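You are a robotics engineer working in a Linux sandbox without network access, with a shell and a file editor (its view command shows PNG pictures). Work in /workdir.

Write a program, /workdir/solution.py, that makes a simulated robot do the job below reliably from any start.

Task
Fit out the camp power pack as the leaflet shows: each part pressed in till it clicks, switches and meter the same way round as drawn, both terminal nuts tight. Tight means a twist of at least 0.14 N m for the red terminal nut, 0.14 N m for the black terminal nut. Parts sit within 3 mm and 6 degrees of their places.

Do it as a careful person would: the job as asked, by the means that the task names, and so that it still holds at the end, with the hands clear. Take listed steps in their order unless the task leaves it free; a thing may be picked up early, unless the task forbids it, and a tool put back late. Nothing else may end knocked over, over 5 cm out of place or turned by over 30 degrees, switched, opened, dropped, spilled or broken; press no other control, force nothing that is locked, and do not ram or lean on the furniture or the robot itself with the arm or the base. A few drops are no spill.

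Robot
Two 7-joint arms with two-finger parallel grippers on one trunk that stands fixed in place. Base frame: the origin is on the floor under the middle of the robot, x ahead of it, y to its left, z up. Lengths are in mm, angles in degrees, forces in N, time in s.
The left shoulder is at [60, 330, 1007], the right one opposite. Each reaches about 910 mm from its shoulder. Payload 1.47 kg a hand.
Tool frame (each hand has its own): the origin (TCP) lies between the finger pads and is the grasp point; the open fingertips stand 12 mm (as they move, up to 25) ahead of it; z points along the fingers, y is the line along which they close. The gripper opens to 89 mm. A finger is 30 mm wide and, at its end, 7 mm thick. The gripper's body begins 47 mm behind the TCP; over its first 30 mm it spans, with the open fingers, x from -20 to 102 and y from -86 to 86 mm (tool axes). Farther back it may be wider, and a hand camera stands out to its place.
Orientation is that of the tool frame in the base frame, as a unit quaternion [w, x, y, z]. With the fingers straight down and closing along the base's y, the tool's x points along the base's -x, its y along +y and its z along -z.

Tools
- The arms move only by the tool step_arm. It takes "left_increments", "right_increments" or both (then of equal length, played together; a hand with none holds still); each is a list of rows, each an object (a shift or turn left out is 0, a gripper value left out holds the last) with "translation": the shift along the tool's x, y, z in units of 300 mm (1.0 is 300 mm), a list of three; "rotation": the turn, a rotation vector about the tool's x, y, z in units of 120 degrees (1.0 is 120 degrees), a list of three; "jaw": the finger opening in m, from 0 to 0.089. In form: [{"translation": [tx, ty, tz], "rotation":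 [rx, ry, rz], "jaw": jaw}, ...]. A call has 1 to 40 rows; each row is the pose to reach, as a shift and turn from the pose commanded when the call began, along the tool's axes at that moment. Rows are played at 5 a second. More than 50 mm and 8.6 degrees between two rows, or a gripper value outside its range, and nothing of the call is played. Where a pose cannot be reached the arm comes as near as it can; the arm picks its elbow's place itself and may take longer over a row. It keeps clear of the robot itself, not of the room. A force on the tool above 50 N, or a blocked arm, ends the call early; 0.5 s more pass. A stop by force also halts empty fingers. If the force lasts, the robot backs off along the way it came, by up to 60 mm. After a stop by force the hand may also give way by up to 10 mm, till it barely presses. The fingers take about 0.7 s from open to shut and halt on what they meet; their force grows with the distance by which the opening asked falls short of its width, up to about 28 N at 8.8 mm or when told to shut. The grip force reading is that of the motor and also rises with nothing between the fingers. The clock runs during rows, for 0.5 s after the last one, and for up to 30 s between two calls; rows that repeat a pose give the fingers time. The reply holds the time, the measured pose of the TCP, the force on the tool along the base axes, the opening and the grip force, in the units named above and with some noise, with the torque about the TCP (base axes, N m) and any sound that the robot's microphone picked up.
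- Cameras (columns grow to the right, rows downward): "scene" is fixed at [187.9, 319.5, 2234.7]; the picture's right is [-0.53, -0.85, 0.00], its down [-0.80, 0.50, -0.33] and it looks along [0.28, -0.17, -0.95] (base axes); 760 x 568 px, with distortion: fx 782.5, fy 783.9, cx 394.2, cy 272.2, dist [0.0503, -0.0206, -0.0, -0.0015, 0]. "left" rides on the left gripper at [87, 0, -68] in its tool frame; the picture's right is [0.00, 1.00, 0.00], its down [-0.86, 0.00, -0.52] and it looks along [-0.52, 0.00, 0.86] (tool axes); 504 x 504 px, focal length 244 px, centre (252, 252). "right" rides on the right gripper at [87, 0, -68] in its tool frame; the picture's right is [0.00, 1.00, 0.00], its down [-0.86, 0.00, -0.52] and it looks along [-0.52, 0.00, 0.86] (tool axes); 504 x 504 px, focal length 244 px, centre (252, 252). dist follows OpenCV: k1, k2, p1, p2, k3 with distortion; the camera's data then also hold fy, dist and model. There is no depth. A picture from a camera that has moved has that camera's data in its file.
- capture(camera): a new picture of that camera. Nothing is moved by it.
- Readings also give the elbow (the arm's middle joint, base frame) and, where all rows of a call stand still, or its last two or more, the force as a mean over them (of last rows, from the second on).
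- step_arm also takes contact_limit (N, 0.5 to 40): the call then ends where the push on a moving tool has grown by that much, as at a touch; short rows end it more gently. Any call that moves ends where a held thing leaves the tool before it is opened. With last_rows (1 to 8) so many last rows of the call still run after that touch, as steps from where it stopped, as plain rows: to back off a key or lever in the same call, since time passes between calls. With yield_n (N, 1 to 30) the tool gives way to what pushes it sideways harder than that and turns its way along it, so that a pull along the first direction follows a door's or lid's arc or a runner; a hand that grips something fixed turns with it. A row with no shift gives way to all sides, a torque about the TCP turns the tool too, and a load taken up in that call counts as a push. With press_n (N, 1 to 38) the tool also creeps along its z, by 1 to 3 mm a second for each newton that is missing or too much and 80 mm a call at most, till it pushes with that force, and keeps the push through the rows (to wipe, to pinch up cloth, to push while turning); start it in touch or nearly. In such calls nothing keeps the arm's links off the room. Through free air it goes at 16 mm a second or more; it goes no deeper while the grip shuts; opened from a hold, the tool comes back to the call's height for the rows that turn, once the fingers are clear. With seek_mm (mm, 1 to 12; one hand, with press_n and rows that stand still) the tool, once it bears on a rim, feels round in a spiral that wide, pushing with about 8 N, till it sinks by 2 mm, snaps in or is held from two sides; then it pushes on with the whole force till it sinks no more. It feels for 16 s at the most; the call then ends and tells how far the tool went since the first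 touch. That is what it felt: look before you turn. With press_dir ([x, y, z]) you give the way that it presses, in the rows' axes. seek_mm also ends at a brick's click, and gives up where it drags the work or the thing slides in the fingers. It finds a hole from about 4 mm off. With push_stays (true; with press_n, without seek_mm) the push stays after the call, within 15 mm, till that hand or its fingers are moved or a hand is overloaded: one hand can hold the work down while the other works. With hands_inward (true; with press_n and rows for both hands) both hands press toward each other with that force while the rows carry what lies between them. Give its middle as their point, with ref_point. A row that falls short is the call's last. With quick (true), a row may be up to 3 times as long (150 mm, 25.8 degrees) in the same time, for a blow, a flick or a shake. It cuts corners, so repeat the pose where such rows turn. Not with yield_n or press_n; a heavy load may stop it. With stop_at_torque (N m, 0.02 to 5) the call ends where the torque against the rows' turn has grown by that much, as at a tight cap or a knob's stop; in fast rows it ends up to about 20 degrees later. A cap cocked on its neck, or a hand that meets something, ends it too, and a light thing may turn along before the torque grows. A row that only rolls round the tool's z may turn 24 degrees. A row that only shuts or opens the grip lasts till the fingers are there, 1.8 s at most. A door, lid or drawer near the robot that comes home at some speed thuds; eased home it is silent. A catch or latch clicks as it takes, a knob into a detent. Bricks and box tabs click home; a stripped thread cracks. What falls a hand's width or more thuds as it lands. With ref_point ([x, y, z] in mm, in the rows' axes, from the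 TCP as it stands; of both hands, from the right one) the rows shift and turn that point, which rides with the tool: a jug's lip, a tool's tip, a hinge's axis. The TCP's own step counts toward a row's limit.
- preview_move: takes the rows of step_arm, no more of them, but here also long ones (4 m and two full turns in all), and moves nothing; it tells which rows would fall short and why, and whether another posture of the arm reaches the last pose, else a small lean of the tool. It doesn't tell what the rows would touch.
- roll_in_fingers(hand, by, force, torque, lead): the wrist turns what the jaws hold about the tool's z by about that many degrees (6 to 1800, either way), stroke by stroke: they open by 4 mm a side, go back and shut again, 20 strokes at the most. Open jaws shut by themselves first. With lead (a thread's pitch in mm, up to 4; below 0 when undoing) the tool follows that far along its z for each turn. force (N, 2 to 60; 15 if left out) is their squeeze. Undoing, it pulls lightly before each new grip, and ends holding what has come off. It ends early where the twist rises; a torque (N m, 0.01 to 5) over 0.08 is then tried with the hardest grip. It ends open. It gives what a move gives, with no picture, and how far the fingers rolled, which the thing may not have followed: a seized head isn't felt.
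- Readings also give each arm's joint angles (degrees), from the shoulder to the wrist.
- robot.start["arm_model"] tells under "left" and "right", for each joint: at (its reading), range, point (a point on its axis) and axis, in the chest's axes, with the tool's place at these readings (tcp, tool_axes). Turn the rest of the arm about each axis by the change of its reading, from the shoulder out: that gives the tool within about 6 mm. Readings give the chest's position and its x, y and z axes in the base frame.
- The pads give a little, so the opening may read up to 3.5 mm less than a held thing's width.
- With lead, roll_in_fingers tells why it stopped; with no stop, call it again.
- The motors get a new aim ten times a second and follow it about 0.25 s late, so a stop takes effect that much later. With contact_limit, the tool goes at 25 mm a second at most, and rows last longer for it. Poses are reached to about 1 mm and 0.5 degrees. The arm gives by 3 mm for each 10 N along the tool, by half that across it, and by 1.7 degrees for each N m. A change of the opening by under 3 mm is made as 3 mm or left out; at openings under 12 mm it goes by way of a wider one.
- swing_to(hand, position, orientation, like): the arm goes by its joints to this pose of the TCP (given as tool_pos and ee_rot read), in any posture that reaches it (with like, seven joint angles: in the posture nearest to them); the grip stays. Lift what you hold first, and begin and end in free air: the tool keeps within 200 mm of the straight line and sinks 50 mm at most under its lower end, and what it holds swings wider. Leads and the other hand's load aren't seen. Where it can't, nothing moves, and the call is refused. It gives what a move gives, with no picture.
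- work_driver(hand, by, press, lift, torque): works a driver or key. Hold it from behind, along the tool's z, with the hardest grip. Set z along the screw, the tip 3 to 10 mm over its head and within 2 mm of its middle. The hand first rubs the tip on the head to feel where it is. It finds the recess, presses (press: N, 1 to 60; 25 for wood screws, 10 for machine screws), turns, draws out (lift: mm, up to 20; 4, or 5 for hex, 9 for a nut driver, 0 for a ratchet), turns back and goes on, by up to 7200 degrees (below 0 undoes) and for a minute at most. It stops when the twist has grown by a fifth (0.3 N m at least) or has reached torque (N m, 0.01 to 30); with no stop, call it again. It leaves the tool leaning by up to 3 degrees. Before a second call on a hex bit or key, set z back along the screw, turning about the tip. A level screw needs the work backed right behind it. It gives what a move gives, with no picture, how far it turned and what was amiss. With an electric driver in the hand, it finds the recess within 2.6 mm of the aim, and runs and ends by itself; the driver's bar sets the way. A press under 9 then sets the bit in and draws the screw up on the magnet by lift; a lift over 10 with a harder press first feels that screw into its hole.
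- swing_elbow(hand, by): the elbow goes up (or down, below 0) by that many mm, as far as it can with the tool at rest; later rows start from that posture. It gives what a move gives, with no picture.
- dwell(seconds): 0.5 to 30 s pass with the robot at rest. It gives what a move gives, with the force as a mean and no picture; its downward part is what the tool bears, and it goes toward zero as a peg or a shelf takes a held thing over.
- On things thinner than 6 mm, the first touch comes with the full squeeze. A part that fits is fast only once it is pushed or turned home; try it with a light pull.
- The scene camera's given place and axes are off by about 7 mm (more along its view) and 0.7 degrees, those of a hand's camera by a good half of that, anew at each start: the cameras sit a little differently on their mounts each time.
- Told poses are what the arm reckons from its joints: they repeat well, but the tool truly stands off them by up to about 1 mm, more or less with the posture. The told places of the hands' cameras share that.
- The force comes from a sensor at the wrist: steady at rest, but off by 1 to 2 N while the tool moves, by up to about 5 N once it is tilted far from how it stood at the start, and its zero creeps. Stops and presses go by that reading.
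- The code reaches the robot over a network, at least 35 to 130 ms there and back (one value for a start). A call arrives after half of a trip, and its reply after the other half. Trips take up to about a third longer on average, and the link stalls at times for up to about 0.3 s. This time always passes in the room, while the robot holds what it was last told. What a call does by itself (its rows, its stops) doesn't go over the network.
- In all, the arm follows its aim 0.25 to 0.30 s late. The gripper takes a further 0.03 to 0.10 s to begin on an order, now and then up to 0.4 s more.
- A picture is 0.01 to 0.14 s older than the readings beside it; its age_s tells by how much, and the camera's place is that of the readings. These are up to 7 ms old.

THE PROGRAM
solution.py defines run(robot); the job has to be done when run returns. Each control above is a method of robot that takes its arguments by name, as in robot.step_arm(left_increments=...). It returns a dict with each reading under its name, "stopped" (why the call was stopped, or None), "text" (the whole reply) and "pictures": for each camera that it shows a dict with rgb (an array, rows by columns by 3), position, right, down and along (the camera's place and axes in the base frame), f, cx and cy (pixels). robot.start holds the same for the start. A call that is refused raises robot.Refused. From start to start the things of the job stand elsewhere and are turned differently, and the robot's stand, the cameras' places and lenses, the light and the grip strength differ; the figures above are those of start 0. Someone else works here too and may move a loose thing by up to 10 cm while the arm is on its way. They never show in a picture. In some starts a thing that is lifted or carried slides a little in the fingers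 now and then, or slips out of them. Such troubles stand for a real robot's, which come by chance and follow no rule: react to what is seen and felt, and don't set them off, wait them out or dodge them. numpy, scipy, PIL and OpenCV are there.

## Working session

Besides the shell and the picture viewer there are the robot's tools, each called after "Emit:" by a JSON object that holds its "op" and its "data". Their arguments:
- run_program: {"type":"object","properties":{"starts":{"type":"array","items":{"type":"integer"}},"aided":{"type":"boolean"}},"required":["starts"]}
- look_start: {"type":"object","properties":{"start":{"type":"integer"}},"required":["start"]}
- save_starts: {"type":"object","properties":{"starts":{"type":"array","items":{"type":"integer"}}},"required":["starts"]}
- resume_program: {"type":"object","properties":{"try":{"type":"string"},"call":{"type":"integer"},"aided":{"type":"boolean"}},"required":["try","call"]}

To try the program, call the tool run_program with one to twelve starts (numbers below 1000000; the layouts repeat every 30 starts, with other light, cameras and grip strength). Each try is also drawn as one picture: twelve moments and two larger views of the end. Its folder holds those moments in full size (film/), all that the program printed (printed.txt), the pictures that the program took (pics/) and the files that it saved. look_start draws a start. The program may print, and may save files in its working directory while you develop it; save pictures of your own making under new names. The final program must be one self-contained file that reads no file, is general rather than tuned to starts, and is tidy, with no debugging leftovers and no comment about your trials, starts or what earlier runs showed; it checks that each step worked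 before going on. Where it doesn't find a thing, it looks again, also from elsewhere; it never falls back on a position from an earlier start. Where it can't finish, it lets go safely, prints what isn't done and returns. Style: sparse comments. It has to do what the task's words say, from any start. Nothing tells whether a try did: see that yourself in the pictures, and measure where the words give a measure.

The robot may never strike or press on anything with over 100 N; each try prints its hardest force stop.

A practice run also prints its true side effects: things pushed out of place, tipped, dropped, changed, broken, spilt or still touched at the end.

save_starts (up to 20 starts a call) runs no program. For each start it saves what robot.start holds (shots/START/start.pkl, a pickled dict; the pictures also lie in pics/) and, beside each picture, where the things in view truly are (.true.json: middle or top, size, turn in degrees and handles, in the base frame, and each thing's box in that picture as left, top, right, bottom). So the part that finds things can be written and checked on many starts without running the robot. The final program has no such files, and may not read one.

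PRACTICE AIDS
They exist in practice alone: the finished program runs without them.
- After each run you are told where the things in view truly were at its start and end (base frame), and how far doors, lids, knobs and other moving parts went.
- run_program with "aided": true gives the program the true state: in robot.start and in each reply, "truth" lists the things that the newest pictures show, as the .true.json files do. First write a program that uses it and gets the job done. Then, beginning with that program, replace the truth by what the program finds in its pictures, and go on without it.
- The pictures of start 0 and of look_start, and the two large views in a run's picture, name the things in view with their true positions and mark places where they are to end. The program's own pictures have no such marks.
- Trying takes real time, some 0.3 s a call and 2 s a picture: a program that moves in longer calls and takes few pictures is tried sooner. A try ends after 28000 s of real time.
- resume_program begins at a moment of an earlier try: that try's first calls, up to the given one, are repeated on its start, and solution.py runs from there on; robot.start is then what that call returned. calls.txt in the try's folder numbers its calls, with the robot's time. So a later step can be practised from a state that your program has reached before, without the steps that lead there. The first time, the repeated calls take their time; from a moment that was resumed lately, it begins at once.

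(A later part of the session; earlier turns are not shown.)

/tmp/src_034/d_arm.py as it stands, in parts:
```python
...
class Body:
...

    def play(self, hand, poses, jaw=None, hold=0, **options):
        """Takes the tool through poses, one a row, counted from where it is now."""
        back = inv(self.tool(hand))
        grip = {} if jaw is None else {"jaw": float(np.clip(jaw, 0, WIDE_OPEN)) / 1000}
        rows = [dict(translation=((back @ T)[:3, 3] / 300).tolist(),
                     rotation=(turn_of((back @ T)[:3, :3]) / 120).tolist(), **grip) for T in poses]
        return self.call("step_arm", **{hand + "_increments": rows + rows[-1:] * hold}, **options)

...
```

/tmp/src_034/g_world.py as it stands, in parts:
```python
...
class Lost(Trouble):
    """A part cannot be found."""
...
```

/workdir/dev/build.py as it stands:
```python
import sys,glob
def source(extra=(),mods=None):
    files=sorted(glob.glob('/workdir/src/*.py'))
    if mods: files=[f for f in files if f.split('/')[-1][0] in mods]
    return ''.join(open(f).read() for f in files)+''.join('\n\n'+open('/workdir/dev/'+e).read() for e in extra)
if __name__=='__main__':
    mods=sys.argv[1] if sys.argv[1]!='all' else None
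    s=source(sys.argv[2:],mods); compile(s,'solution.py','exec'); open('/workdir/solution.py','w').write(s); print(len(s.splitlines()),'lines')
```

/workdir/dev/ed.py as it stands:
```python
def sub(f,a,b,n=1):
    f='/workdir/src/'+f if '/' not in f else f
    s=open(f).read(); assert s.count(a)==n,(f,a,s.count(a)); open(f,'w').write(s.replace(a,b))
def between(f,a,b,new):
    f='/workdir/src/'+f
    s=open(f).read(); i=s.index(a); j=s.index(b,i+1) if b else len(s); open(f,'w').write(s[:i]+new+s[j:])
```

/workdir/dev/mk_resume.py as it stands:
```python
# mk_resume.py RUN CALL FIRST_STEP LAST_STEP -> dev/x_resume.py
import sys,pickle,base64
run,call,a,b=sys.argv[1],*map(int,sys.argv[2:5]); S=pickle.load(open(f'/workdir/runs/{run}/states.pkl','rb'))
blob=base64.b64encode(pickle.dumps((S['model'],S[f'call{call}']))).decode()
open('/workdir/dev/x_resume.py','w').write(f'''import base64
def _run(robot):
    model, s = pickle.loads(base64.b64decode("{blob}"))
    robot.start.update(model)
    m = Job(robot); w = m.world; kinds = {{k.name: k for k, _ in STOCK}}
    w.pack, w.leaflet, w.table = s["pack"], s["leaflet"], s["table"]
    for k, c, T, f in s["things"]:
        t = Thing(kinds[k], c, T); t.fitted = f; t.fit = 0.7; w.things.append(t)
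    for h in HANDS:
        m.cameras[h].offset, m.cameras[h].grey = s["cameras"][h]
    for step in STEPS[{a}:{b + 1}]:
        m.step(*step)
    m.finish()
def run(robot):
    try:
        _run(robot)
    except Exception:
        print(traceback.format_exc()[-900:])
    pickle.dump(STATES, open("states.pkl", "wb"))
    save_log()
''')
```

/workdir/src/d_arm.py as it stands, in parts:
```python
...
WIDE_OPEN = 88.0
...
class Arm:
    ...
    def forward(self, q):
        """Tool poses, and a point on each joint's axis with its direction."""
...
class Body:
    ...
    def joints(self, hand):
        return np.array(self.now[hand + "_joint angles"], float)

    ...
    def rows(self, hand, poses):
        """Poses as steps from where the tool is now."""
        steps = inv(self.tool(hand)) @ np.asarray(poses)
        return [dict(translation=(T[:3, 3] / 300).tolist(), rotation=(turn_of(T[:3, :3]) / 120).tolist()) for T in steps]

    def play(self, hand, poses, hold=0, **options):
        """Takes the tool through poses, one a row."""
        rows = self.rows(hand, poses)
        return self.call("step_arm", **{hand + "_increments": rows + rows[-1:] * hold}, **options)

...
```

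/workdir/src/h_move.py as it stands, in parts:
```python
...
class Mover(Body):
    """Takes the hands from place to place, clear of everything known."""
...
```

```bash
cd /workdir && export OMP_NUM_THREADS=1 OPENBLAS_NUM_THREADS=1 && python dev/mk_resume.py 034_start83 488 6 6 && cat > dev/x_why.py <<'EOF'
_steer = Mover.steer
def _steer2(self, hand, goal, q):
    arm, q0 = self.arms[hand], self.joints(hand)
    print("from", q0.round(), "to", q.round())
    def show(label, path):
        poses = list(arm.forward(path)[0][1:])
        print(label, len(poses), self.robot.preview_move(**{hand + "_increments": self.rows(hand, poses)})["text"][:420])
    show("direct", np.linspace(q0, q, 37))
    m = q0.copy(); m[6] = q[6]
    show("roll first", np.r_[np.linspace(q0, m, 27), np.linspace(m, q, 14)[1:]])
    m = q.copy(); m[6] = q0[6]
    show("roll last", np.r_[np.linspace(q0, m, 14), np.linspace(m, q, 27)[1:]])
    for q6 in (50, 55, 60, 70):
        a = q0.copy(); a[5] = q6; b = q.copy(); b[5] = q6
        show(f"q6 {q6}", np.r_[np.linspace(q0, a, 5), np.linspace(a, b, 31)[1:], np.linspace(b, q, 5)[1:]])
    raise Lost("enough")
Mover.steer = _steer2
EOF
python dev/build.py all log.py x_trace.py x_resume.py x_why.py; grep -n "class Lost" -A3 src/*.py;  grep -n "class Blocked" -A3 src/*.py; grep -h -B1 "^REFUSED swing" runs/03[34]_start*/trace.txt | grep -v "^REFUSED\|^--" | grep -o "q=\[.*\]" | head -70
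```

```text
3031 lines
src/g_world.py:13:class Lost(Trouble):
src/g_world.py-14-    """A part cannot be found."""
src/g_world.py-15-
src/g_world.py-16-
src/g_world.py:9:class Blocked(Trouble):
src/g_world.py-10-    """An arm cannot get where it is to go."""
src/g_world.py-11-
src/g_world.py-12-
q=[-55, -28, 0, 128, 0, 80, 0]
q=[-55, -28, -1, 128, 0, 80, 0]
q=[-55, -28, 0, 128, 0, 80, 0]
q=[-56, -27, -1, 128, 0, 80, 0]
q=[-52, -14, -2, 63, -1, 131, 1]
q=[-52, -13, -2, 62, -1, 131, 1]
q=[-53, -13, -2, 63, -1, 131, 1]
q=[-23, -11, 6, 74, 27, 106, 12]
q=[-56, -28, 0, 128, 0, 80, 0]
q=[-32, 35, 17, 78, 40, 64, -95]
q=[-13, 16, 7, 108, 46, 70, 152]
q=[-51, -14, -3, 63, -1, 130, 1]
q=[30, 53, 17, 62, 35, 41, 16]
q=[32, 53, 15, 62, 34, 41, 107]
q=[-52, -14, -2, 63, -1, 131, 1]
q=[-28, -10, 5, 143, 2, 46, -47]
q=[28, 52, 21, 64, 29, 40, 109]
q=[-52, -14, -2, 63, -1, 131, 1]
q=[-51, -14, -3, 63, -1, 131, 1]
q=[-55, -14, -1, 62, 0, 131, 0]
q=[-56, 12, 10, 110, 52, 60, -106]
q=[69, 23, -15, 86, -42, 51, 78]
q=[11, 19, -8, 97, -39, 19, -130]
q=[-53, -13, -2, 62, -1, 131, 1]
q=[-25, -14, 6, 76, 28, 107, 13]
q=[25, 51, 22, 70, 50, 36, 4]
q=[-54, -13, -1, 62, 0, 131, 1]
q=[-52, -14, -2, 63, -1, 131, 1]
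q=[35, 41, 16, 81, 31, 35, 112]
q=[-52, -14, -2, 63, -1, 131, 1]
q=[35, 41, 15, 81, 31, 34, 112]
q=[-52, -13, -2, 63, -1, 131, 1]
q=[36, 41, 15, 81, 31, 34, 112]
q=[-9, 31, -1, 77, 0, 72, -17]
q=[-23, 43, 0, 62, 0, 75, -37]
q=[-52, -13, -2, 62, 0, 131, 1]
q=[-21, -7, 8, 72, 27, 100, 12]
q=[-13, 7, 2, 118, 0, 54, -135]
q=[45, 42, 9, 77, -6, 61, -6]
q=[-34, 13, 1, 111, 0, 56, -71]
q=[28, 52, 22, 65, 28, 39, 109]
q=[-51, -13, -4, 62, -1, 131, 2]
q=[-50, -14, -4, 63, -1, 131, 2]
q=[-25, -14, 7, 76, 27, 108, 11]
q=[-4, 8, 2, 109, 0, 63, -64]
q=[19, 13, 0, 112, 0, 55, 127]
q=[-53, -14, -2, 63, 0, 131, 1]
q=[-55, -28, -1, 128, 0, 80, 0]
q=[-50, -14, -4, 63, -1, 130, 2]
q=[27, 50, 23, 65, 27, 41, 22]
q=[30, 52, 17, 65, 36, 40, 15]
q=[-30, 29, 1, 86, 0, 65, -80]
q=[34, 50, 14, 60, 26, 47, 30]
q=[34, 50, 14, 61, 26, 46, 30]
q=[-50, -14, -4, 63, -2, 131, 2]
q=[26, 49, 24, 67, 27, 40, 21]
q=[25, 50, 22, 72, 52, 35, -2]
q=[30, 54, 21, 61, 20, 43, 31]
q=[31, 49, 16, 64, 32, 42, 20]
q=[43, 46, 6, 72, 8, 30, -20]
q=[30, 54, 18, 60, 24, 43, 113]
q=[-53, -13, -2, 62, -1, 131, 1]
q=[25, 48, 22, 71, 50, 37, 1]
q=[-55, -27, -1, 128, 0, 80, 0]
q=[36, 44, 4, 71, 11, 48, -57]
q=[-52, -13, -2, 62, -1, 131, 1]
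q=[-52, -14, -2, 63, 0, 130, 1]
q=[-55, -27, 0, 128, 0, 80, 1]
q=[19, 47, 10, 56, 36, 49, 87]
q=[-56, -28, 0, 128, 0, 80, 0]
```

Emit:
{"op": "resume_program", "data": {"try": "034_start83", "call": 488}}

```text
start 83: the program ran to its end; ended at 851 s after 50 calls; force stops 0; side effects: none; picture: runs/037_start83/film.png
truly, at the start (base frame, mm): yellow blade fuse middle [867.0, 389.0, 744.0], turned 97.0 degrees; yellow blade fuse middle [752.0, 176.0, 744.0], turned -176.0 degrees; green blade fuse middle [540.0, 175.0, 744.0], turned -113.0 degrees; orange blade fuse middle [530.0, 323.0, 744.0], turned -175.0 degrees; red blade fuse middle [555.0, 85.0, 744.0], turned -22.0 degrees; blue blade fuse middle [701.0, 230.0, 744.0], turned 146.0 degrees; blue switch module middle [693.0, 395.0, 751.0], turned 0.0 degrees; yellow switch module middle [668.0, 155.0, 751.0], turned -158.0 degrees; green switch module middle [604.0, 400.0, 751.0], turned 63.0 degrees; red switch module middle [530.0, 269.0, 751.0], turned 114.0 degrees; lighter outlet middle [599.0, -610.0, 754.0], turned -140.0 degrees; lighter outlet middle [556.0, -34.0, 754.0], turned -106.0 degrees; usb outlet middle [556.0, -318.0, 754.0], turned 36.0 degrees; volt meter middle [766.0, -359.0, 754.0], turned 122.0 degrees; grey relay middle [536.0, -106.0, 754.0], turned 119.0 degrees; grey relay middle [560.0, -189.0, 754.0], turned 30.0 degrees
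truly, at the end (base frame, mm): yellow blade fuse middle [867.0, 389.0, 744.0], turned 97.0 degrees; yellow blade fuse middle [752.0, 176.0, 744.0], turned -176.0 degrees; green blade fuse middle [540.0, 175.0, 744.0], turned -113.0 degrees; orange blade fuse middle [530.0, 323.0, 744.0], turned -175.0 degrees; red blade fuse middle [555.0, 85.0, 744.0], turned -22.0 degrees; blue blade fuse middle [701.0, 230.0, 744.0], turned 146.0 degrees; blue switch module middle [545.0, -5.0, 755.0], turned -120.0 degrees; yellow switch module middle [668.0, 155.0, 751.0], turned -158.0 degrees; green switch module middle [604.0, 400.0, 751.0], turned 63.0 degrees; red switch module middle [530.0, 269.0, 751.0], turned 114.0 degrees; lighter outlet middle [773.0, -20.0, 823.0], turned 133.0 degrees; lighter outlet middle [773.0, 30.0, 823.0], turned -152.0 degrees; usb outlet middle [773.0, -70.0, 823.0], turned -90.0 degrees; volt meter middle [773.0, -120.0, 823.0], turned -90.0 degrees; grey relay middle [536.0, -106.0, 754.0], turned 119.0 degrees; grey relay middle [560.0, -189.0, 754.0], turned 30.0 degrees
from [31. 53. 20. 61. 21. 43. 30.] to [  33.   47.   -3.   61.   -8.   56. -145.]
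direct 36 right hand would fall short: row 35 (row 35: the arm is stretched; short by 8.0 mm and 327.0 degrees; another posture of the arm reaches the last pose)
roll first 39 right hand would fall short: row 30, 31, 32, 33, 34, 35, 36, 37, 38, 39 (row 30: joint 7 at its end (1 is at the shoulder); short by 1.0 mm and 18.0 degrees; another posture of the arm reaches the last pose)
roll last 39 right hand would fall short: row 38 (row 38: the arm is stretched; short by 1.0 mm and 327.0 degrees; another posture of the arm reaches the last pose)
q6 50 38 right hand would fall short: row 33 (row 33: the arm is stretched; short by 9.0 mm and 325.0 degrees; another posture of the arm reaches the last pose)
q6 55 38 right hand would fall short: row 33, 34, 35, 36, 37, 38 (row 33: the arm is stretched; short by 9.0 mm and 325.0 degrees; another posture of the arm reaches the last pose)
q6 60 38 right hand would fall short: row 33, 34, 35, 36, 37, 38 (row 33: the arm is stretched; short by 10.0 mm and 325.0 degrees; another posture of the arm reaches the last pose)
q6 70 38 right hand would fall short: row 34, 35, 36, 37, 38 (row 34: the arm is stretched; short by 9.0 mm and 328.0 degrees; another posture of the arm reaches the last pose)
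GAVE UP blue switch Lost('enough')
real time 53
```

```bash
cd /workdir && export OMP_NUM_THREADS=1 OPENBLAS_NUM_THREADS=1 && cp /tmp/src_034/*.py src/ && cat > /tmp/e.py <<'EOF'
from ed import sub
sub('d_arm.py','''    def play(self, hand, poses, jaw=None, hold=0, **options):''','''    def play(self, hand, poses, hold=0, **options):''')
sub('d_arm.py','''        grip = {} if jaw is None else {"jaw": float(np.clip(jaw, 0, WIDE_OPEN)) / 1000}
''','')
sub('d_arm.py','''.tolist(), **grip) for T in poses]''','''.tolist()) for T in poses]''')
EOF
cd dev && PYTHONPATH=. python /tmp/e.py && cd .. && diff -r /tmp/src_034 src; python dev/build.py all && python dev/chk.py; grep -n "open(\|pickle\|truth\|note(" solution.py; head -60 solution.py; cp -r src /tmp/src_038
```

```text
diff -r /tmp/src_034/d_arm.py src/d_arm.py
152c152
<     def play(self, hand, poses, jaw=None, hold=0, **options):
---
>     def play(self, hand, poses, hold=0, **options):
155d154
<         grip = {} if jaw is None else {"jaw": float(np.clip(jaw, 0, WIDE_OPEN)) / 1000}
157c156
<                      rotation=(turn_of((back @ T)[:3, :3]) / 120).tolist(), **grip) for T in poses]
---
>                      rotation=(turn_of((back @ T)[:3, :3]) / 120).tolist()) for T in poses]
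2752 lines
undefined set()
self attrs set()
unused ['run'] [] ['run']
longest 137
"""Fits out the camp power pack: nuts, outlets, meter, switches, relays, fuses, cover, key."""
import contextlib
import functools
import itertools
import re

import cv2
import numpy as np
from numpy.lib.stride_tricks import sliding_window_view
from scipy import ndimage
from scipy.spatial import ConvexHull
from scipy.spatial.transform import Rotation

HANDS = ("left", "right")
EX, EY, EZ = np.eye(3)


# ---------------------------------------------------------------- geometry

def unit(v):
    v = np.asarray(v, float)
    return v / (np.linalg.norm(v, axis=-1, keepdims=True) + 1e-12)


def rotvec(w):
    return cv2.Rodrigues(np.asarray(w, float))[0]


def rot(axis, degrees):
    return rotvec(unit(axis) * np.radians(degrees))


def turn_of(R):
    """Rotation vector of R in degrees."""
    return Rotation.from_matrix(R).as_rotvec(degrees=True)


def angle(a, b):
    return float(np.degrees(np.arccos(np.clip(unit(a) @ unit(b), -1, 1))))


def heading(v):
    return float(np.degrees(np.arctan2(v[1], v[0])))


def wrap(a):
    return (a + 180.0) % 360.0 - 180.0


def ramp(x, zero, one):
    return np.clip((x - zero) / (one - zero), 0, 1)


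def square(centre, count, cell):
    """A level grid of points, `count` cells to each side of its centre."""
    steps = np.arange(-count, count + 1) * cell
    return np.stack(np.meshgrid(steps, steps, 0.0), -1)[:, :, 0] + centre


def pose(R=None, p=(0, 0, 0)):
```

Emit:
{"op": "run_program", "data": {"starts": [90,91,92,93,94,95,96,97,98,99]}}

```text
start 90: the program ran to its end; ended at 1945 s after 1236 calls; force stops 1, the hardest at 50 N; side effects: none; picture: runs/038_start90/film.png
truly, at the start (base frame, mm): yellow blade fuse middle [653.0, 446.0, 744.0], turned -6.0 degrees; yellow blade fuse middle [680.0, 362.0, 744.0], turned -27.0 degrees; green blade fuse middle [480.0, 46.0, 744.0], turned -78.0 degrees; orange blade fuse middle [492.0, 236.0, 744.0], turned 95.0 degrees; red blade fuse middle [488.0, 108.0, 744.0], turned -43.0 degrees; blue blade fuse middle [513.0, 514.0, 744.0], turned 107.0 degrees; blue switch module middle [659.0, 294.0, 751.0], turned 173.0 degrees; yellow switch module middle [477.0, 396.0, 751.0], turned -113.0 degrees; green switch module middle [481.0, -80.0, 751.0], turned -16.0 degrees; red switch module middle [475.0, 318.0, 751.0], turned -152.0 degrees; lighter outlet middle [851.0, -476.0, 754.0], turned 3.0 degrees; lighter outlet middle [671.0, -481.0, 754.0], turned -68.0 degrees; usb outlet middle [515.0, -213.0, 754.0], turned -7.0 degrees; volt meter middle [565.0, -342.0, 754.0], turned 39.0 degrees; grey relay middle [674.0, -242.0, 754.0], turned -45.0 degrees; grey relay middle [754.0, -232.0, 754.0], turned 78.0 degrees
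truly, at the end (base frame, mm): yellow blade fuse middle [593.0, 130.0, 824.0], turned 90.0 degrees; yellow blade fuse middle [593.0, 99.0, 824.0], turned 90.0 degrees; green blade fuse middle [593.0, 68.0, 824.0], turned 90.0 degrees; orange blade fuse middle [593.0, 37.0, 824.0], turned 90.0 degrees; red blade fuse middle [593.0, 6.0, 824.0], turned -90.0 degrees; blue blade fuse middle [593.0, -25.0, 824.0], turned 90.0 degrees; blue switch module middle [661.0, 130.0, 823.0], turned -90.0 degrees; yellow switch module middle [661.0, 85.0, 823.0], turned -91.0 degrees; green switch module middle [661.0, 40.0, 823.0], turned -90.0 degrees; red switch module middle [661.0, -5.0, 823.0], turned -90.0 degrees; lighter outlet middle [723.0, 80.0, 823.0], turned 75.0 degrees; lighter outlet middle [723.0, 130.0, 823.0], turned -133.0 degrees; usb outlet middle [723.0, 30.0, 823.0], turned 90.0 degrees; volt meter middle [723.0, -20.0, 823.0], turned -90.0 degrees; grey relay middle [661.0, -60.0, 832.0], turned 0.0 degrees; grey relay middle [661.0, -115.0, 832.0], turned 0.0 degrees
black nut: the black nut slid in the fingers
grey relay: the grey relay slid in the fingers
All parts are fitted.

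start 91: the program ran to its end; ended at 2160 s after 1363 calls; force stops 1, the hardest at 50 N; side effects: none; picture: runs/038_start91/film.png
truly, at the start (base frame, mm): yellow blade fuse middle [552.0, 67.0, 744.0], turned 102.0 degrees; yellow blade fuse middle [250.0, 288.0, 744.0], turned 18.0 degrees; green blade fuse middle [212.0, 303.0, 744.0], turned 151.0 degrees; orange blade fuse middle [224.0, 174.0, 744.0], turned 174.0 degrees; red blade fuse middle [391.0, 191.0, 744.0], turned -102.0 degrees; blue blade fuse middle [599.0, 209.0, 744.0], turned 25.0 degrees; blue switch module middle [595.0, 132.0, 751.0], turned 161.0 degrees; yellow switch module middle [278.0, 487.0, 751.0], turned 122.0 degrees; green switch module middle [366.0, 443.0, 751.0], turned -17.0 degrees; red switch module middle [573.0, 352.0, 751.0], turned 146.0 degrees; lighter outlet middle [283.0, -355.0, 754.0], turned 106.0 degrees; lighter outlet middle [243.0, -285.0, 754.0], turned -127.0 degrees; usb outlet middle [582.0, -478.0, 754.0], turned 68.0 degrees; volt meter middle [250.0, -26.0, 754.0], turned -122.0 degrees; grey relay middle [401.0, -317.0, 754.0], turned -4.0 degrees; red terminal nut middle [497.0, -265.0, 749.0], turned 119.0 degrees
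truly, at the end (base frame, mm): yellow blade fuse middle [343.0, 80.0, 824.0], turned -90.0 degrees; yellow blade fuse middle [343.0, 49.0, 824.0], turned 90.0 degrees; green blade fuse middle [343.0, 18.0, 824.0], turned 90.0 degrees; orange blade fuse middle [343.0, -13.0, 824.0], turned 90.0 degrees; red blade fuse middle [343.0, -44.0, 824.0], turned -90.0 degrees; blue blade fuse middle [343.0, -75.0, 824.0], turned 90.0 degrees; blue switch module middle [411.0, 80.0, 823.0], turned -90.0 degrees; yellow switch module middle [411.0, 35.0, 823.0], turned -90.0 degrees; green switch module middle [411.0, -10.0, 824.0], turned -90.0 degrees; red switch module middle [411.0, -55.0, 823.0], turned -91.0 degrees; lighter outlet middle [473.0, 80.0, 823.0], turned 150.0 degrees; lighter outlet middle [473.0, 30.0, 823.0], turned -83.0 degrees; usb outlet middle [473.0, -20.0, 823.0], turned 90.0 degrees; volt meter middle [473.0, -70.0, 823.0], turned -90.0 degrees; grey relay middle [411.0, -110.0, 832.0], turned -90.0 degrees; grey relay middle [411.0, -165.0, 832.0], turned -180.0 degrees
All parts are fitted.

start 92: the program ran to its end; ended at 1918 s after 1148 calls; force stops 0; side effects: none; picture: runs/038_start92/film.png
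truly, at the start (base frame, mm): yellow blade fuse middle [483.0, 386.0, 744.0], turned 54.0 degrees; yellow blade fuse middle [646.0, 456.0, 744.0], turned 67.0 degrees; green blade fuse middle [592.0, 582.0, 744.0], turned -109.0 degrees; orange blade fuse middle [489.0, 462.0, 744.0], turned 0.0 degrees; red blade fuse middle [842.0, 247.0, 744.0], turned 118.0 degrees; blue blade fuse middle [730.0, 369.0, 744.0], turned 128.0 degrees; blue switch module middle [711.0, 534.0, 751.0], turned -1.0 degrees; yellow switch module middle [731.0, 622.0, 751.0], turned 12.0 degrees; green switch module middle [487.0, 123.0, 751.0], turned -125.0 degrees; red switch module middle [493.0, 237.0, 751.0], turned -75.0 degrees; lighter outlet middle [489.0, 27.0, 754.0], turned -103.0 degrees; lighter outlet middle [837.0, 5.0, 754.0], turned -178.0 degrees; usb outlet middle [603.0, -210.0, 754.0], turned -10.0 degrees; volt meter middle [499.0, -104.0, 754.0], turned 132.0 degrees; grey relay middle [713.0, -375.0, 754.0], turned 76.0 degrees; grey relay middle [638.0, -273.0, 754.0], turned -142.0 degrees
truly, at the end (base frame, mm): yellow blade fuse middle [593.0, 199.0, 824.0], turned 90.0 degrees; yellow blade fuse middle [593.0, 230.0, 824.0], turned 90.0 degrees; green blade fuse middle [593.0, 168.0, 824.0], turned 90.0 degrees; orange blade fuse middle [593.0, 137.0, 824.0], turned 91.0 degrees; red blade fuse middle [915.0, 239.0, 744.0], turned 115.0 degrees; blue blade fuse middle [730.0, 369.0, 744.0], turned 128.0 degrees; blue switch module middle [661.0, 230.0, 823.0], turned -90.0 degrees; yellow switch module middle [661.0, 185.0, 823.0], turned -90.0 degrees; green switch module middle [661.0, 140.0, 823.0], turned -90.0 degrees; red switch module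 middle [661.0, 95.0, 823.0], turned -90.0 degrees; lighter outlet middle [723.0, 230.0, 823.0], turned -105.0 degrees; lighter outlet middle [723.0, 180.0, 823.0], turned 150.0 degrees; usb outlet middle [723.0, 130.0, 823.0], turned 90.0 degrees; volt meter middle [723.0, 80.0, 823.0], turned -91.0 degrees; grey relay middle [661.0, 40.0, 833.0], turned 0.0 degrees; grey relay middle [661.0, -15.0, 832.0], turned 180.0 degrees
red fuse: the fingers did not close as expected on the red fuse
red fuse: there is no way to take the red fuse
red fuse: there is no way to take the red fuse
red fuse: there is no way to take the red fuse
red fuse: there is no way to take the red fuse
red fuse: there is no way to take the red fuse
red fuse: there is no way to take the red fuse
red fuse: there is no way to take the red fuse
red fuse: there is no way to take the red fuse
red fuse: there is no way to take the red fuse
Stopped: the red fuse could not be fitted.
Not fitted: red fuse, blue fuse, clear cover, red key

start 93: the program ran to its end; ended at 1791 s after 1104 calls; force stops 0; side effects: none; picture: runs/038_start93/film.png
truly, at the start (base frame, mm): yellow blade fuse middle [626.0, 475.0, 744.0], turned -69.0 degrees; yellow blade fuse middle [496.0, 547.0, 744.0], turned 70.0 degrees; green blade fuse middle [581.0, 291.0, 744.0], turned 57.0 degrees; orange blade fuse middle [665.0, 354.0, 744.0], turned -177.0 degrees; red blade fuse middle [653.0, 221.0, 744.0], turned -178.0 degrees; blue blade fuse middle [378.0, 330.0, 744.0], turned 180.0 degrees; blue switch module middle [385.0, 105.0, 751.0], turned 62.0 degrees; yellow switch module middle [543.0, 210.0, 751.0], turned 154.0 degrees; green switch module middle [737.0, 376.0, 751.0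], turned -180.0 degrees; red switch module middle [730.0, 262.0, 751.0], turned 140.0 degrees; lighter outlet middle [510.0, -276.0, 754.0], turned -19.0 degrees; lighter outlet middle [402.0, -106.0, 754.0], turned 108.0 degrees; usb outlet middle [552.0, -363.0, 754.0], turned 21.0 degrees; volt meter middle [450.0, -410.0, 754.0], turned 97.0 degrees; grey relay middle [637.0, -497.0, 754.0], turned 91.0 degrees; grey relay middle [412.0, -216.0, 754.0], turned -53.0 degrees
truly, at the end (base frame, mm): yellow blade fuse middle [493.0, 99.0, 824.0], turned 91.0 degrees; yellow blade fuse middle [493.0, 130.0, 824.0], turned 90.0 degrees; green blade fuse middle [493.0, 68.0, 824.0], turned 90.0 degrees; orange blade fuse middle [493.0, 37.0, 824.0], turned 90.0 degrees; red blade fuse middle [493.0, 6.0, 824.0], turned 90.0 degrees; blue blade fuse middle [493.0, -25.0, 824.0], turned 90.0 degrees; blue switch module middle [561.0, 130.0, 823.0], turned -90.0 degrees; yellow switch module middle [561.0, 85.0, 823.0], turned -90.0 degrees; green switch module middle [561.0, 40.0, 823.0], turned -90.0 degrees; red switch module middle [561.0, -5.0, 823.0], turned -90.0 degrees; lighter outlet middle [623.0, 80.0, 823.0], turned 60.0 degrees; lighter outlet middle [623.0, 130.0, 823.0], turned 94.0 degrees; usb outlet middle [623.0, 30.0, 823.0], turned 89.0 degrees; volt meter middle [623.0, -20.0, 823.0], turned -90.0 degrees; grey relay middle [561.0, -115.0, 832.0], turned 90.0 degrees; grey relay middle [561.0, -60.0, 832.0], turned 0.0 degrees
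All parts are fitted.

start 94: the program ran to its end; ended at 1779 s after 1061 calls; force stops 0; side effects: none; picture: runs/038_start94/film.png
truly, at the start (base frame, mm): yellow blade fuse middle [551.0, 335.0, 744.0], turned -144.0 degrees; yellow blade fuse middle [474.0, 245.0, 744.0], turned -146.0 degrees; green blade fuse middle [499.0, 105.0, 744.0], turned 106.0 degrees; orange blade fuse middle [740.0, 234.0, 744.0], turned 157.0 degrees; red blade fuse middle [335.0, 128.0, 744.0], turned 75.0 degrees; blue blade fuse middle [363.0, 18.0, 744.0], turned -87.0 degrees; blue switch module middle [468.0, 411.0, 751.0], turned 17.0 degrees; yellow switch module middle [339.0, 325.0, 751.0], turned -95.0 degrees; green switch module middle [330.0, 225.0, 751.0], turned -115.0 degrees; red switch module middle [684.0, -29.0, 751.0], turned -173.0 degrees; lighter outlet middle [351.0, -279.0, 754.0], turned -133.0 degrees; lighter outlet middle [409.0, -458.0, 754.0], turned -32.0 degrees; usb outlet middle [444.0, -590.0, 754.0], turned -78.0 degrees; volt meter middle [576.0, -626.0, 754.0], turned 172.0 degrees; grey relay middle [661.0, -312.0, 754.0], turned 86.0 degrees; red terminal nut middle [682.0, -146.0, 749.0], turned 80.0 degrees
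truly, at the end (base frame, mm): yellow blade fuse middle [443.0, -20.0, 824.0], turned 90.0 degrees; yellow blade fuse middle [443.0, -51.0, 824.0], turned 90.0 degrees; green blade fuse middle [443.0, -82.0, 824.0], turned -90.0 degrees; orange blade fuse middle [443.0, -113.0, 824.0], turned 91.0 degrees; red blade fuse middle [443.0, -144.0, 824.0], turned -90.0 degrees; blue blade fuse middle [443.0, -175.0, 824.0], turned 90.0 degrees; blue switch module middle [511.0, -20.0, 824.0], turned -90.0 degrees; yellow switch module middle [511.0, -65.0, 824.0], turned -90.0 degrees; green switch module middle [511.0, -110.0, 823.0], turned -90.0 degrees; red switch module middle [511.0, -155.0, 823.0], turned -90.0 degrees; lighter outlet middle [573.0, -70.0, 823.0], turned -74.0 degrees; lighter outlet middle [573.0, -20.0, 823.0], turned -3.0 degrees; usb outlet middle [573.0, -120.0, 823.0], turned 90.0 degrees; volt meter middle [573.0, -170.0, 823.0], turned -90.0 degrees; grey relay middle [511.0, -265.0, 832.0], turned 180.0 degrees; grey relay middle [511.0, -210.0, 832.0], turned 180.0 degrees
blue fuse: the fingers did not close as expected on the blue fuse
blue fuse: the fingers did not close as expected on the blue fuse
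All parts are fitted.

start 95: the program ran to its end; ended at 2000 s after 1208 calls; force stops 0; side effects: none; picture: runs/038_start95/film.png
truly, at the start (base frame, mm): yellow blade fuse middle [559.0, 484.0, 744.0], turned -107.0 degrees; yellow blade fuse middle [463.0, 513.0, 744.0], turned 95.0 degrees; green blade fuse middle [409.0, 489.0, 744.0], turned 111.0 degrees; orange blade fuse middle [504.0, 571.0, 744.0], turned -62.0 degrees; red blade fuse middle [292.0, 158.0, 744.0], turned -147.0 degrees; blue blade fuse middle [432.0, 366.0, 744.0], turned -150.0 degrees; blue switch module middle [286.0, 414.0, 751.0], turned 75.0 degrees; yellow switch module middle [274.0, 273.0, 751.0], turned 91.0 degrees; green switch module middle [641.0, 147.0, 751.0], turned -127.0 degrees; red switch module middle [620.0, 239.0, 751.0], turned 135.0 degrees; lighter outlet middle [296.0, -211.0, 754.0], turned 31.0 degrees; lighter outlet middle [567.0, -226.0, 754.0], turned -18.0 degrees; usb outlet middle [596.0, -81.0, 754.0], turned -5.0 degrees; volt meter middle [371.0, -258.0, 754.0], turned 127.0 degrees; grey relay middle [383.0, -140.0, 754.0], turned 41.0 degrees; grey relay middle [465.0, -203.0, 754.0], turned 114.0 degrees
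truly, at the end (base frame, mm): yellow blade fuse middle [393.0, 199.0, 824.0], turned -91.0 degrees; yellow blade fuse middle [393.0, 230.0, 824.0], turned -90.0 degrees; green blade fuse middle [393.0, 168.0, 824.0], turned 90.0 degrees; orange blade fuse middle [393.0, 137.0, 824.0], turned 90.0 degrees; red blade fuse middle [393.0, 106.0, 824.0], turned 90.0 degrees; blue blade fuse middle [393.0, 75.0, 824.0], turned -90.0 degrees; blue switch module middle [461.0, 230.0, 823.0], turned -90.0 degrees; yellow switch module middle [461.0, 185.0, 823.0], turned -90.0 degrees; green switch module middle [461.0, 140.0, 823.0], turned -89.0 degrees; red switch module middle [461.0, 95.0, 823.0], turned -90.0 degrees; lighter outlet middle [523.0, 180.0, 823.0], turned -88.0 degrees; lighter outlet middle [523.0, 230.0, 823.0], turned -20.0 degrees; usb outlet middle [523.0, 130.0, 823.0], turned 90.0 degrees; volt meter middle [523.0, 80.0, 823.0], turned -90.0 degrees; grey relay middle [461.0, -15.0, 832.0], turned -90.0 degrees; grey relay middle [461.0, 40.0, 833.0], turned 180.0 degrees
green switch: the fingers did not close as expected on the green switch
red switch: the red switch slipped out of the fingers
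yellow fuse: the yellow fuse slid in the fingers
All parts are fitted.

start 96: the program ran to its end; ended at 2231 s after 1295 calls; force stops 0; side effects: none; picture: runs/038_start96/film.png
truly, at the start (base frame, mm): yellow blade fuse middle [445.0, 149.0, 744.0], turned -165.0 degrees; yellow blade fuse middle [452.0, 503.0, 744.0], turned 165.0 degrees; green blade fuse middle [332.0, 207.0, 744.0], turned -1.0 degrees; orange blade fuse middle [523.0, 409.0, 744.0], turned 15.0 degrees; red blade fuse middle [397.0, 429.0, 744.0], turned -84.0 degrees; blue blade fuse middle [333.0, -37.0, 744.0], turned 135.0 degrees; blue switch module middle [659.0, 227.0, 751.0], turned -48.0 degrees; yellow switch module middle [341.0, 317.0, 751.0], turned 51.0 degrees; green switch module middle [666.0, 370.0, 751.0], turned -180.0 degrees; red switch module middle [651.0, 125.0, 751.0], turned -93.0 degrees; lighter outlet middle [380.0, -477.0, 754.0], turned -149.0 degrees; lighter outlet middle [353.0, -377.0, 754.0], turned -155.0 degrees; usb outlet middle [542.0, -253.0, 754.0], turned -92.0 degrees; volt meter middle [617.0, -327.0, 754.0], turned 101.0 degrees; grey relay middle [321.0, -161.0, 754.0], turned -118.0 degrees; grey relay middle [638.0, -267.0, 754.0], turned -56.0 degrees
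truly, at the end (base frame, mm): yellow blade fuse middle [443.0, 49.0, 824.0], turned 90.0 degrees; yellow blade fuse middle [443.0, 80.0, 824.0], turned 90.0 degrees; green blade fuse middle [443.0, 18.0, 824.0], turned 90.0 degrees; orange blade fuse middle [443.0, -13.0, 824.0], turned 90.0 degrees; red blade fuse middle [443.0, -44.0, 824.0], turned 90.0 degrees; blue blade fuse middle [443.0, -75.0, 824.0], turned -90.0 degrees; blue switch module middle [511.0, 80.0, 823.0], turned -90.0 degrees; yellow switch module middle [511.0, 35.0, 823.0], turned -90.0 degrees; green switch module middle [511.0, -10.0, 823.0], turned -90.0 degrees; red switch module middle [511.0, -55.0, 823.0], turned -90.0 degrees; lighter outlet middle [573.0, 80.0, 823.0], turned -60.0 degrees; lighter outlet middle [573.0, 30.0, 823.0], turned -126.0 degrees; usb outlet middle [573.0, -20.0, 823.0], turned 90.0 degrees; volt meter middle [573.0, -70.0, 823.0], turned -90.0 degrees; grey relay middle [511.0, -165.0, 833.0], turned 90.0 degrees; grey relay middle [511.0, -110.0, 832.0], turned -90.0 degrees
green switch: the green switch slid in the fingers
grey relay: the grey relay slipped out of the fingers
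grey relay: the grey relay does not come off the pack
yellow fuse: the yellow fuse slipped out of the fingers
blue fuse: the blue fuse slid in the fingers
All parts are fitted.

start 97: the program ran to its end; ended at 1823 s after 1104 calls; force stops 0; side effects: none; picture: runs/038_start97/film.png
truly, at the start (base frame, mm): yellow blade fuse middle [647.0, 355.0, 744.0], turned -11.0 degrees; yellow blade fuse middle [384.0, 502.0, 744.0], turned 180.0 degrees; green blade fuse middle [522.0, 495.0, 744.0], turned -76.0 degrees; orange blade fuse middle [408.0, 192.0, 744.0], turned 67.0 degrees; red blade fuse middle [704.0, 259.0, 744.0], turned -96.0 degrees; blue blade fuse middle [365.0, 277.0, 744.0], turned -138.0 degrees; blue switch module middle [601.0, 263.0, 751.0], turned 72.0 degrees; yellow switch module middle [515.0, 432.0, 751.0], turned 17.0 degrees; green switch module middle [682.0, 519.0, 751.0], turned 146.0 degrees; red switch module middle [535.0, 585.0, 751.0], turned 150.0 degrees; lighter outlet middle [524.0, -477.0, 754.0], turned -8.0 degrees; lighter outlet middle [484.0, -163.0, 754.0], turned 24.0 degrees; usb outlet middle [703.0, -176.0, 754.0], turned -43.0 degrees; volt meter middle [494.0, -355.0, 754.0], turned 118.0 degrees; grey relay middle [609.0, -231.0, 754.0], turned 175.0 degrees; grey relay middle [404.0, -199.0, 754.0], turned 32.0 degrees
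truly, at the end (base frame, mm): yellow blade fuse middle [493.0, 149.0, 824.0], turned 90.0 degrees; yellow blade fuse middle [493.0, 180.0, 824.0], turned -90.0 degrees; green blade fuse middle [493.0, 118.0, 824.0], turned 90.0 degrees; orange blade fuse middle [493.0, 87.0, 824.0], turned -90.0 degrees; red blade fuse middle [493.0, 56.0, 824.0], turned 89.0 degrees; blue blade fuse middle [493.0, 25.0, 824.0], turned 89.0 degrees; blue switch module middle [561.0, 180.0, 823.0], turned -91.0 degrees; yellow switch module middle [561.0, 135.0, 824.0], turned -90.0 degrees; green switch module middle [561.0, 90.0, 823.0], turned -90.0 degrees; red switch module middle [561.0, 45.0, 823.0], turned -90.0 degrees; lighter outlet middle [623.0, 130.0, 823.0], turned -118.0 degrees; lighter outlet middle [623.0, 180.0, 823.0], turned 93.0 degrees; usb outlet middle [623.0, 80.0, 823.0], turned 90.0 degrees; volt meter middle [623.0, 30.0, 823.0], turned -91.0 degrees; grey relay middle [561.0, -10.0, 832.0], turned 0.0 degrees; grey relay middle [561.0, -65.0, 832.0], turned -90.0 degrees
red nut: the fingers did not close as expected on the red nut
All parts are fitted.

start 98: the program ran to its end; ended at 1939 s after 1223 calls; force stops 0; side effects: none; picture: runs/038_start98/film.png
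truly, at the start (base frame, mm): yellow blade fuse middle [425.0, 282.0, 744.0], turned -153.0 degrees; yellow blade fuse middle [279.0, 339.0, 744.0], turned -166.0 degrees; green blade fuse middle [337.0, 420.0, 744.0], turned -27.0 degrees; orange blade fuse middle [287.0, 238.0, 744.0], turned -84.0 degrees; red blade fuse middle [623.0, -11.0, 744.0], turned 172.0 degrees; blue blade fuse middle [284.0, 190.0, 744.0], turned -119.0 degrees; blue switch module middle [301.0, -37.0, 751.0], turned 130.0 degrees; yellow switch module middle [288.0, 276.0, 751.0], turned -163.0 degrees; green switch module middle [434.0, 191.0, 751.0], turned 163.0 degrees; red switch module middle [411.0, 407.0, 751.0], turned 69.0 degrees; lighter outlet middle [574.0, -384.0, 754.0], turned -70.0 degrees; lighter outlet middle [480.0, -339.0, 754.0], turned -175.0 degrees; usb outlet middle [358.0, -478.0, 754.0], turned 32.0 degrees; volt meter middle [642.0, -313.0, 754.0], turned 145.0 degrees; grey relay middle [374.0, -317.0, 754.0], turned -18.0 degrees; grey relay middle [588.0, -523.0, 754.0], turned -63.0 degrees
truly, at the end (base frame, mm): yellow blade fuse middle [393.0, 30.0, 824.0], turned -90.0 degrees; yellow blade fuse middle [393.0, -1.0, 824.0], turned 90.0 degrees; green blade fuse middle [393.0, -32.0, 824.0], turned 90.0 degrees; orange blade fuse middle [393.0, -63.0, 824.0], turned -89.0 degrees; red blade fuse middle [393.0, -94.0, 824.0], turned 90.0 degrees; blue blade fuse middle [393.0, -125.0, 824.0], turned 90.0 degrees; blue switch module middle [461.0, 30.0, 823.0], turned -90.0 degrees; yellow switch module middle [461.0, -15.0, 823.0], turned -90.0 degrees; green switch module middle [461.0, -60.0, 823.0], turned -90.0 degrees; red switch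 module middle [461.0, -105.0, 823.0], turned -90.0 degrees; lighter outlet middle [523.0, 30.0, 823.0], turned -28.0 degrees; lighter outlet middle [523.0, -20.0, 823.0], turned -28.0 degrees; usb outlet middle [523.0, -70.0, 823.0], turned -90.0 degrees; volt meter middle [523.0, -120.0, 823.0], turned -90.0 degrees; grey relay middle [461.0, -215.0, 832.0], turned 180.0 degrees; grey relay middle [461.0, -160.0, 832.0], turned 90.0 degrees
blue USB outlet: the blue USB outlet slipped out of the fingers
red switch: the red switch slid in the fingers
red switch: the fingers did not close as expected on the red switch
grey relay: the grey relay slipped out of the fingers
yellow fuse: the yellow fuse slid in the fingers
red fuse: the red fuse slid in the fingers
All parts are fitted.

start 99: the program ran to its end; ended at 1905 s after 1148 calls; force stops 1, the hardest at 50 N; side effects: none; picture: runs/038_start99/film.png
truly, at the start (base frame, mm): yellow blade fuse middle [609.0, 175.0, 744.0], turned -6.0 degrees; yellow blade fuse middle [695.0, 405.0, 744.0], turned 157.0 degrees; green blade fuse middle [455.0, -45.0, 744.0], turned -106.0 degrees; orange blade fuse middle [633.0, 249.0, 744.0], turned -68.0 degrees; red blade fuse middle [698.0, 474.0, 744.0], turned -27.0 degrees; blue blade fuse middle [453.0, 77.0, 744.0], turned -26.0 degrees; blue switch module middle [472.0, 453.0, 751.0], turned 157.0 degrees; yellow switch module middle [434.0, 296.0, 751.0], turned -20.0 degrees; green switch module middle [625.0, 309.0, 751.0], turned -141.0 degrees; red switch module middle [578.0, 251.0, 751.0], turned -97.0 degrees; lighter outlet middle [753.0, -103.0, 754.0], turned -64.0 degrees; lighter outlet middle [438.0, -131.0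, 754.0], turned -68.0 degrees; usb outlet middle [579.0, -558.0, 754.0], turned -103.0 degrees; volt meter middle [740.0, -436.0, 754.0], turned 27.0 degrees; grey relay middle [657.0, -301.0, 754.0], turned 82.0 degrees; grey relay middle [452.0, -196.0, 754.0], turned 145.0 degrees
truly, at the end (base frame, mm): yellow blade fuse middle [543.0, 49.0, 824.0], turned 90.0 degrees; yellow blade fuse middle [543.0, 80.0, 824.0], turned 90.0 degrees; green blade fuse middle [543.0, 18.0, 824.0], turned -90.0 degrees; orange blade fuse middle [543.0, -13.0, 824.0], turned 90.0 degrees; red blade fuse middle [543.0, -44.0, 824.0], turned 90.0 degrees; blue blade fuse middle [543.0, -75.0, 824.0], turned -90.0 degrees; blue switch module middle [611.0, 80.0, 823.0], turned -90.0 degrees; yellow switch module middle [611.0, 35.0, 823.0], turned -90.0 degrees; green switch module middle [611.0, -10.0, 823.0], turned -90.0 degrees; red switch module middle [611.0, -55.0, 823.0], turned -90.0 degrees; lighter outlet middle [673.0, 30.0, 823.0], turned 25.0 degrees; lighter outlet middle [673.0, 80.0, 823.0], turned -67.0 degrees; usb outlet middle [673.0, -20.0, 823.0], turned -91.0 degrees; volt meter middle [673.0, -70.0, 823.0], turned -90.0 degrees; grey relay middle [611.0, -165.0, 832.0], turned 0.0 degrees; grey relay middle [611.0, -110.0, 832.0], turned 90.0 degrees
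All parts are fitted.
```

```bash
cd /workdir && ls runs/038_start92 && ls runs/038_start92/pics | wc -l && ls runs/038_start92/film && tail -75 runs/038_start92/calls.txt | cut -c1-200
```

```text
calls.txt
film
film.png
pics
printed.txt
solution.py
208
00_0s.png
01_58s.png
02_124s.png
03_193s.png
04_303s.png
05_469s.png
06_644s.png
07_887s.png
08_1094s.png
09_1348s.png
10_1574s.png
11_1918s.png
1073 1758.5 s step_arm
1074 1759.7 s step_arm
1075 1760.9 s step_arm
1076 1762.3 s step_arm
1077 1767.2 s step_arm
1078 1770.8 s swing_to
1079 1771.8 s step_arm
1080 1773.0 s step_arm
1081 1776.3 s swing_to
1082 1777.4 s dwell
1083 1777.5 s capture
1084 1779.3 s step_arm
1085 1782.2 s step_arm
1086 1783.6 s step_arm
1087 1784.8 s step_arm
1088 1786.2 s step_arm
1089 1788.9 s swing_to
1090 1793.3 s swing_to
1091 1794.4 s dwell
1092 1794.5 s capture
1093 1799.0 s swing_to
1094 1800.0 s step_arm
1095 1801.4 s step_arm
1096 1802.5 s dwell
1097 1802.6 s capture
1098 1806.1 s step_arm
1099 1808.6 s swing_to
1100 1813.7 s swing_to
1101 1814.7 s step_arm
1102 1815.8 s dwell
1103 1815.8 s capture
1104 1819.4 s step_arm
1105 1822.0 s swing_to
1106 1826.9 s swing_to
1107 1828.7 s step_arm
1108 1829.8 s dwell
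1109 1829.9 s capture
1110 1834.1 s step_arm
1111 1836.6 s swing_to
1112 1841.5 s swing_to
1113 1842.5 s step_arm
1114 1843.5 s dwell
1115 1843.6 s capture
1116 1847.2 s step_arm
1117 1849.6 s swing_to
1118 1855.3 s swing_to
1119 1857.2 s step_arm
1120 1858.2 s dwell
1121 1858.3 s capture
1122 1861.9 s step_arm
1123 1864.3 s swing_to
1124 1869.4 s swing_to
1125 1870.6 s step_arm
1126 1871.7 s dwell
1127 1871.7 s capture
1128 1875.3 s step_arm
1129 1878.0 s swing_to
1130 1883.0 s swing_to
1131 1884.0 s step_arm
1132 1885.1 s dwell
1133 1885.2 s capture
1134 1888.7 s step_arm
1135 1891.3 s swing_to
1136 1896.3 s swing_to
1137 1897.3 s step_arm
1138 1898.4 s dwell
1139 1898.5 s capture
1140 1902.2 s step_arm
1141 1904.6 s swing_to
1142 1909.6 s swing_to
1143 1910.6 s step_arm
1144 1911.7 s dwell
1145 1911.8 s capture
1146 1915.6 s step_arm
1147 1918.2 s swing_to
```

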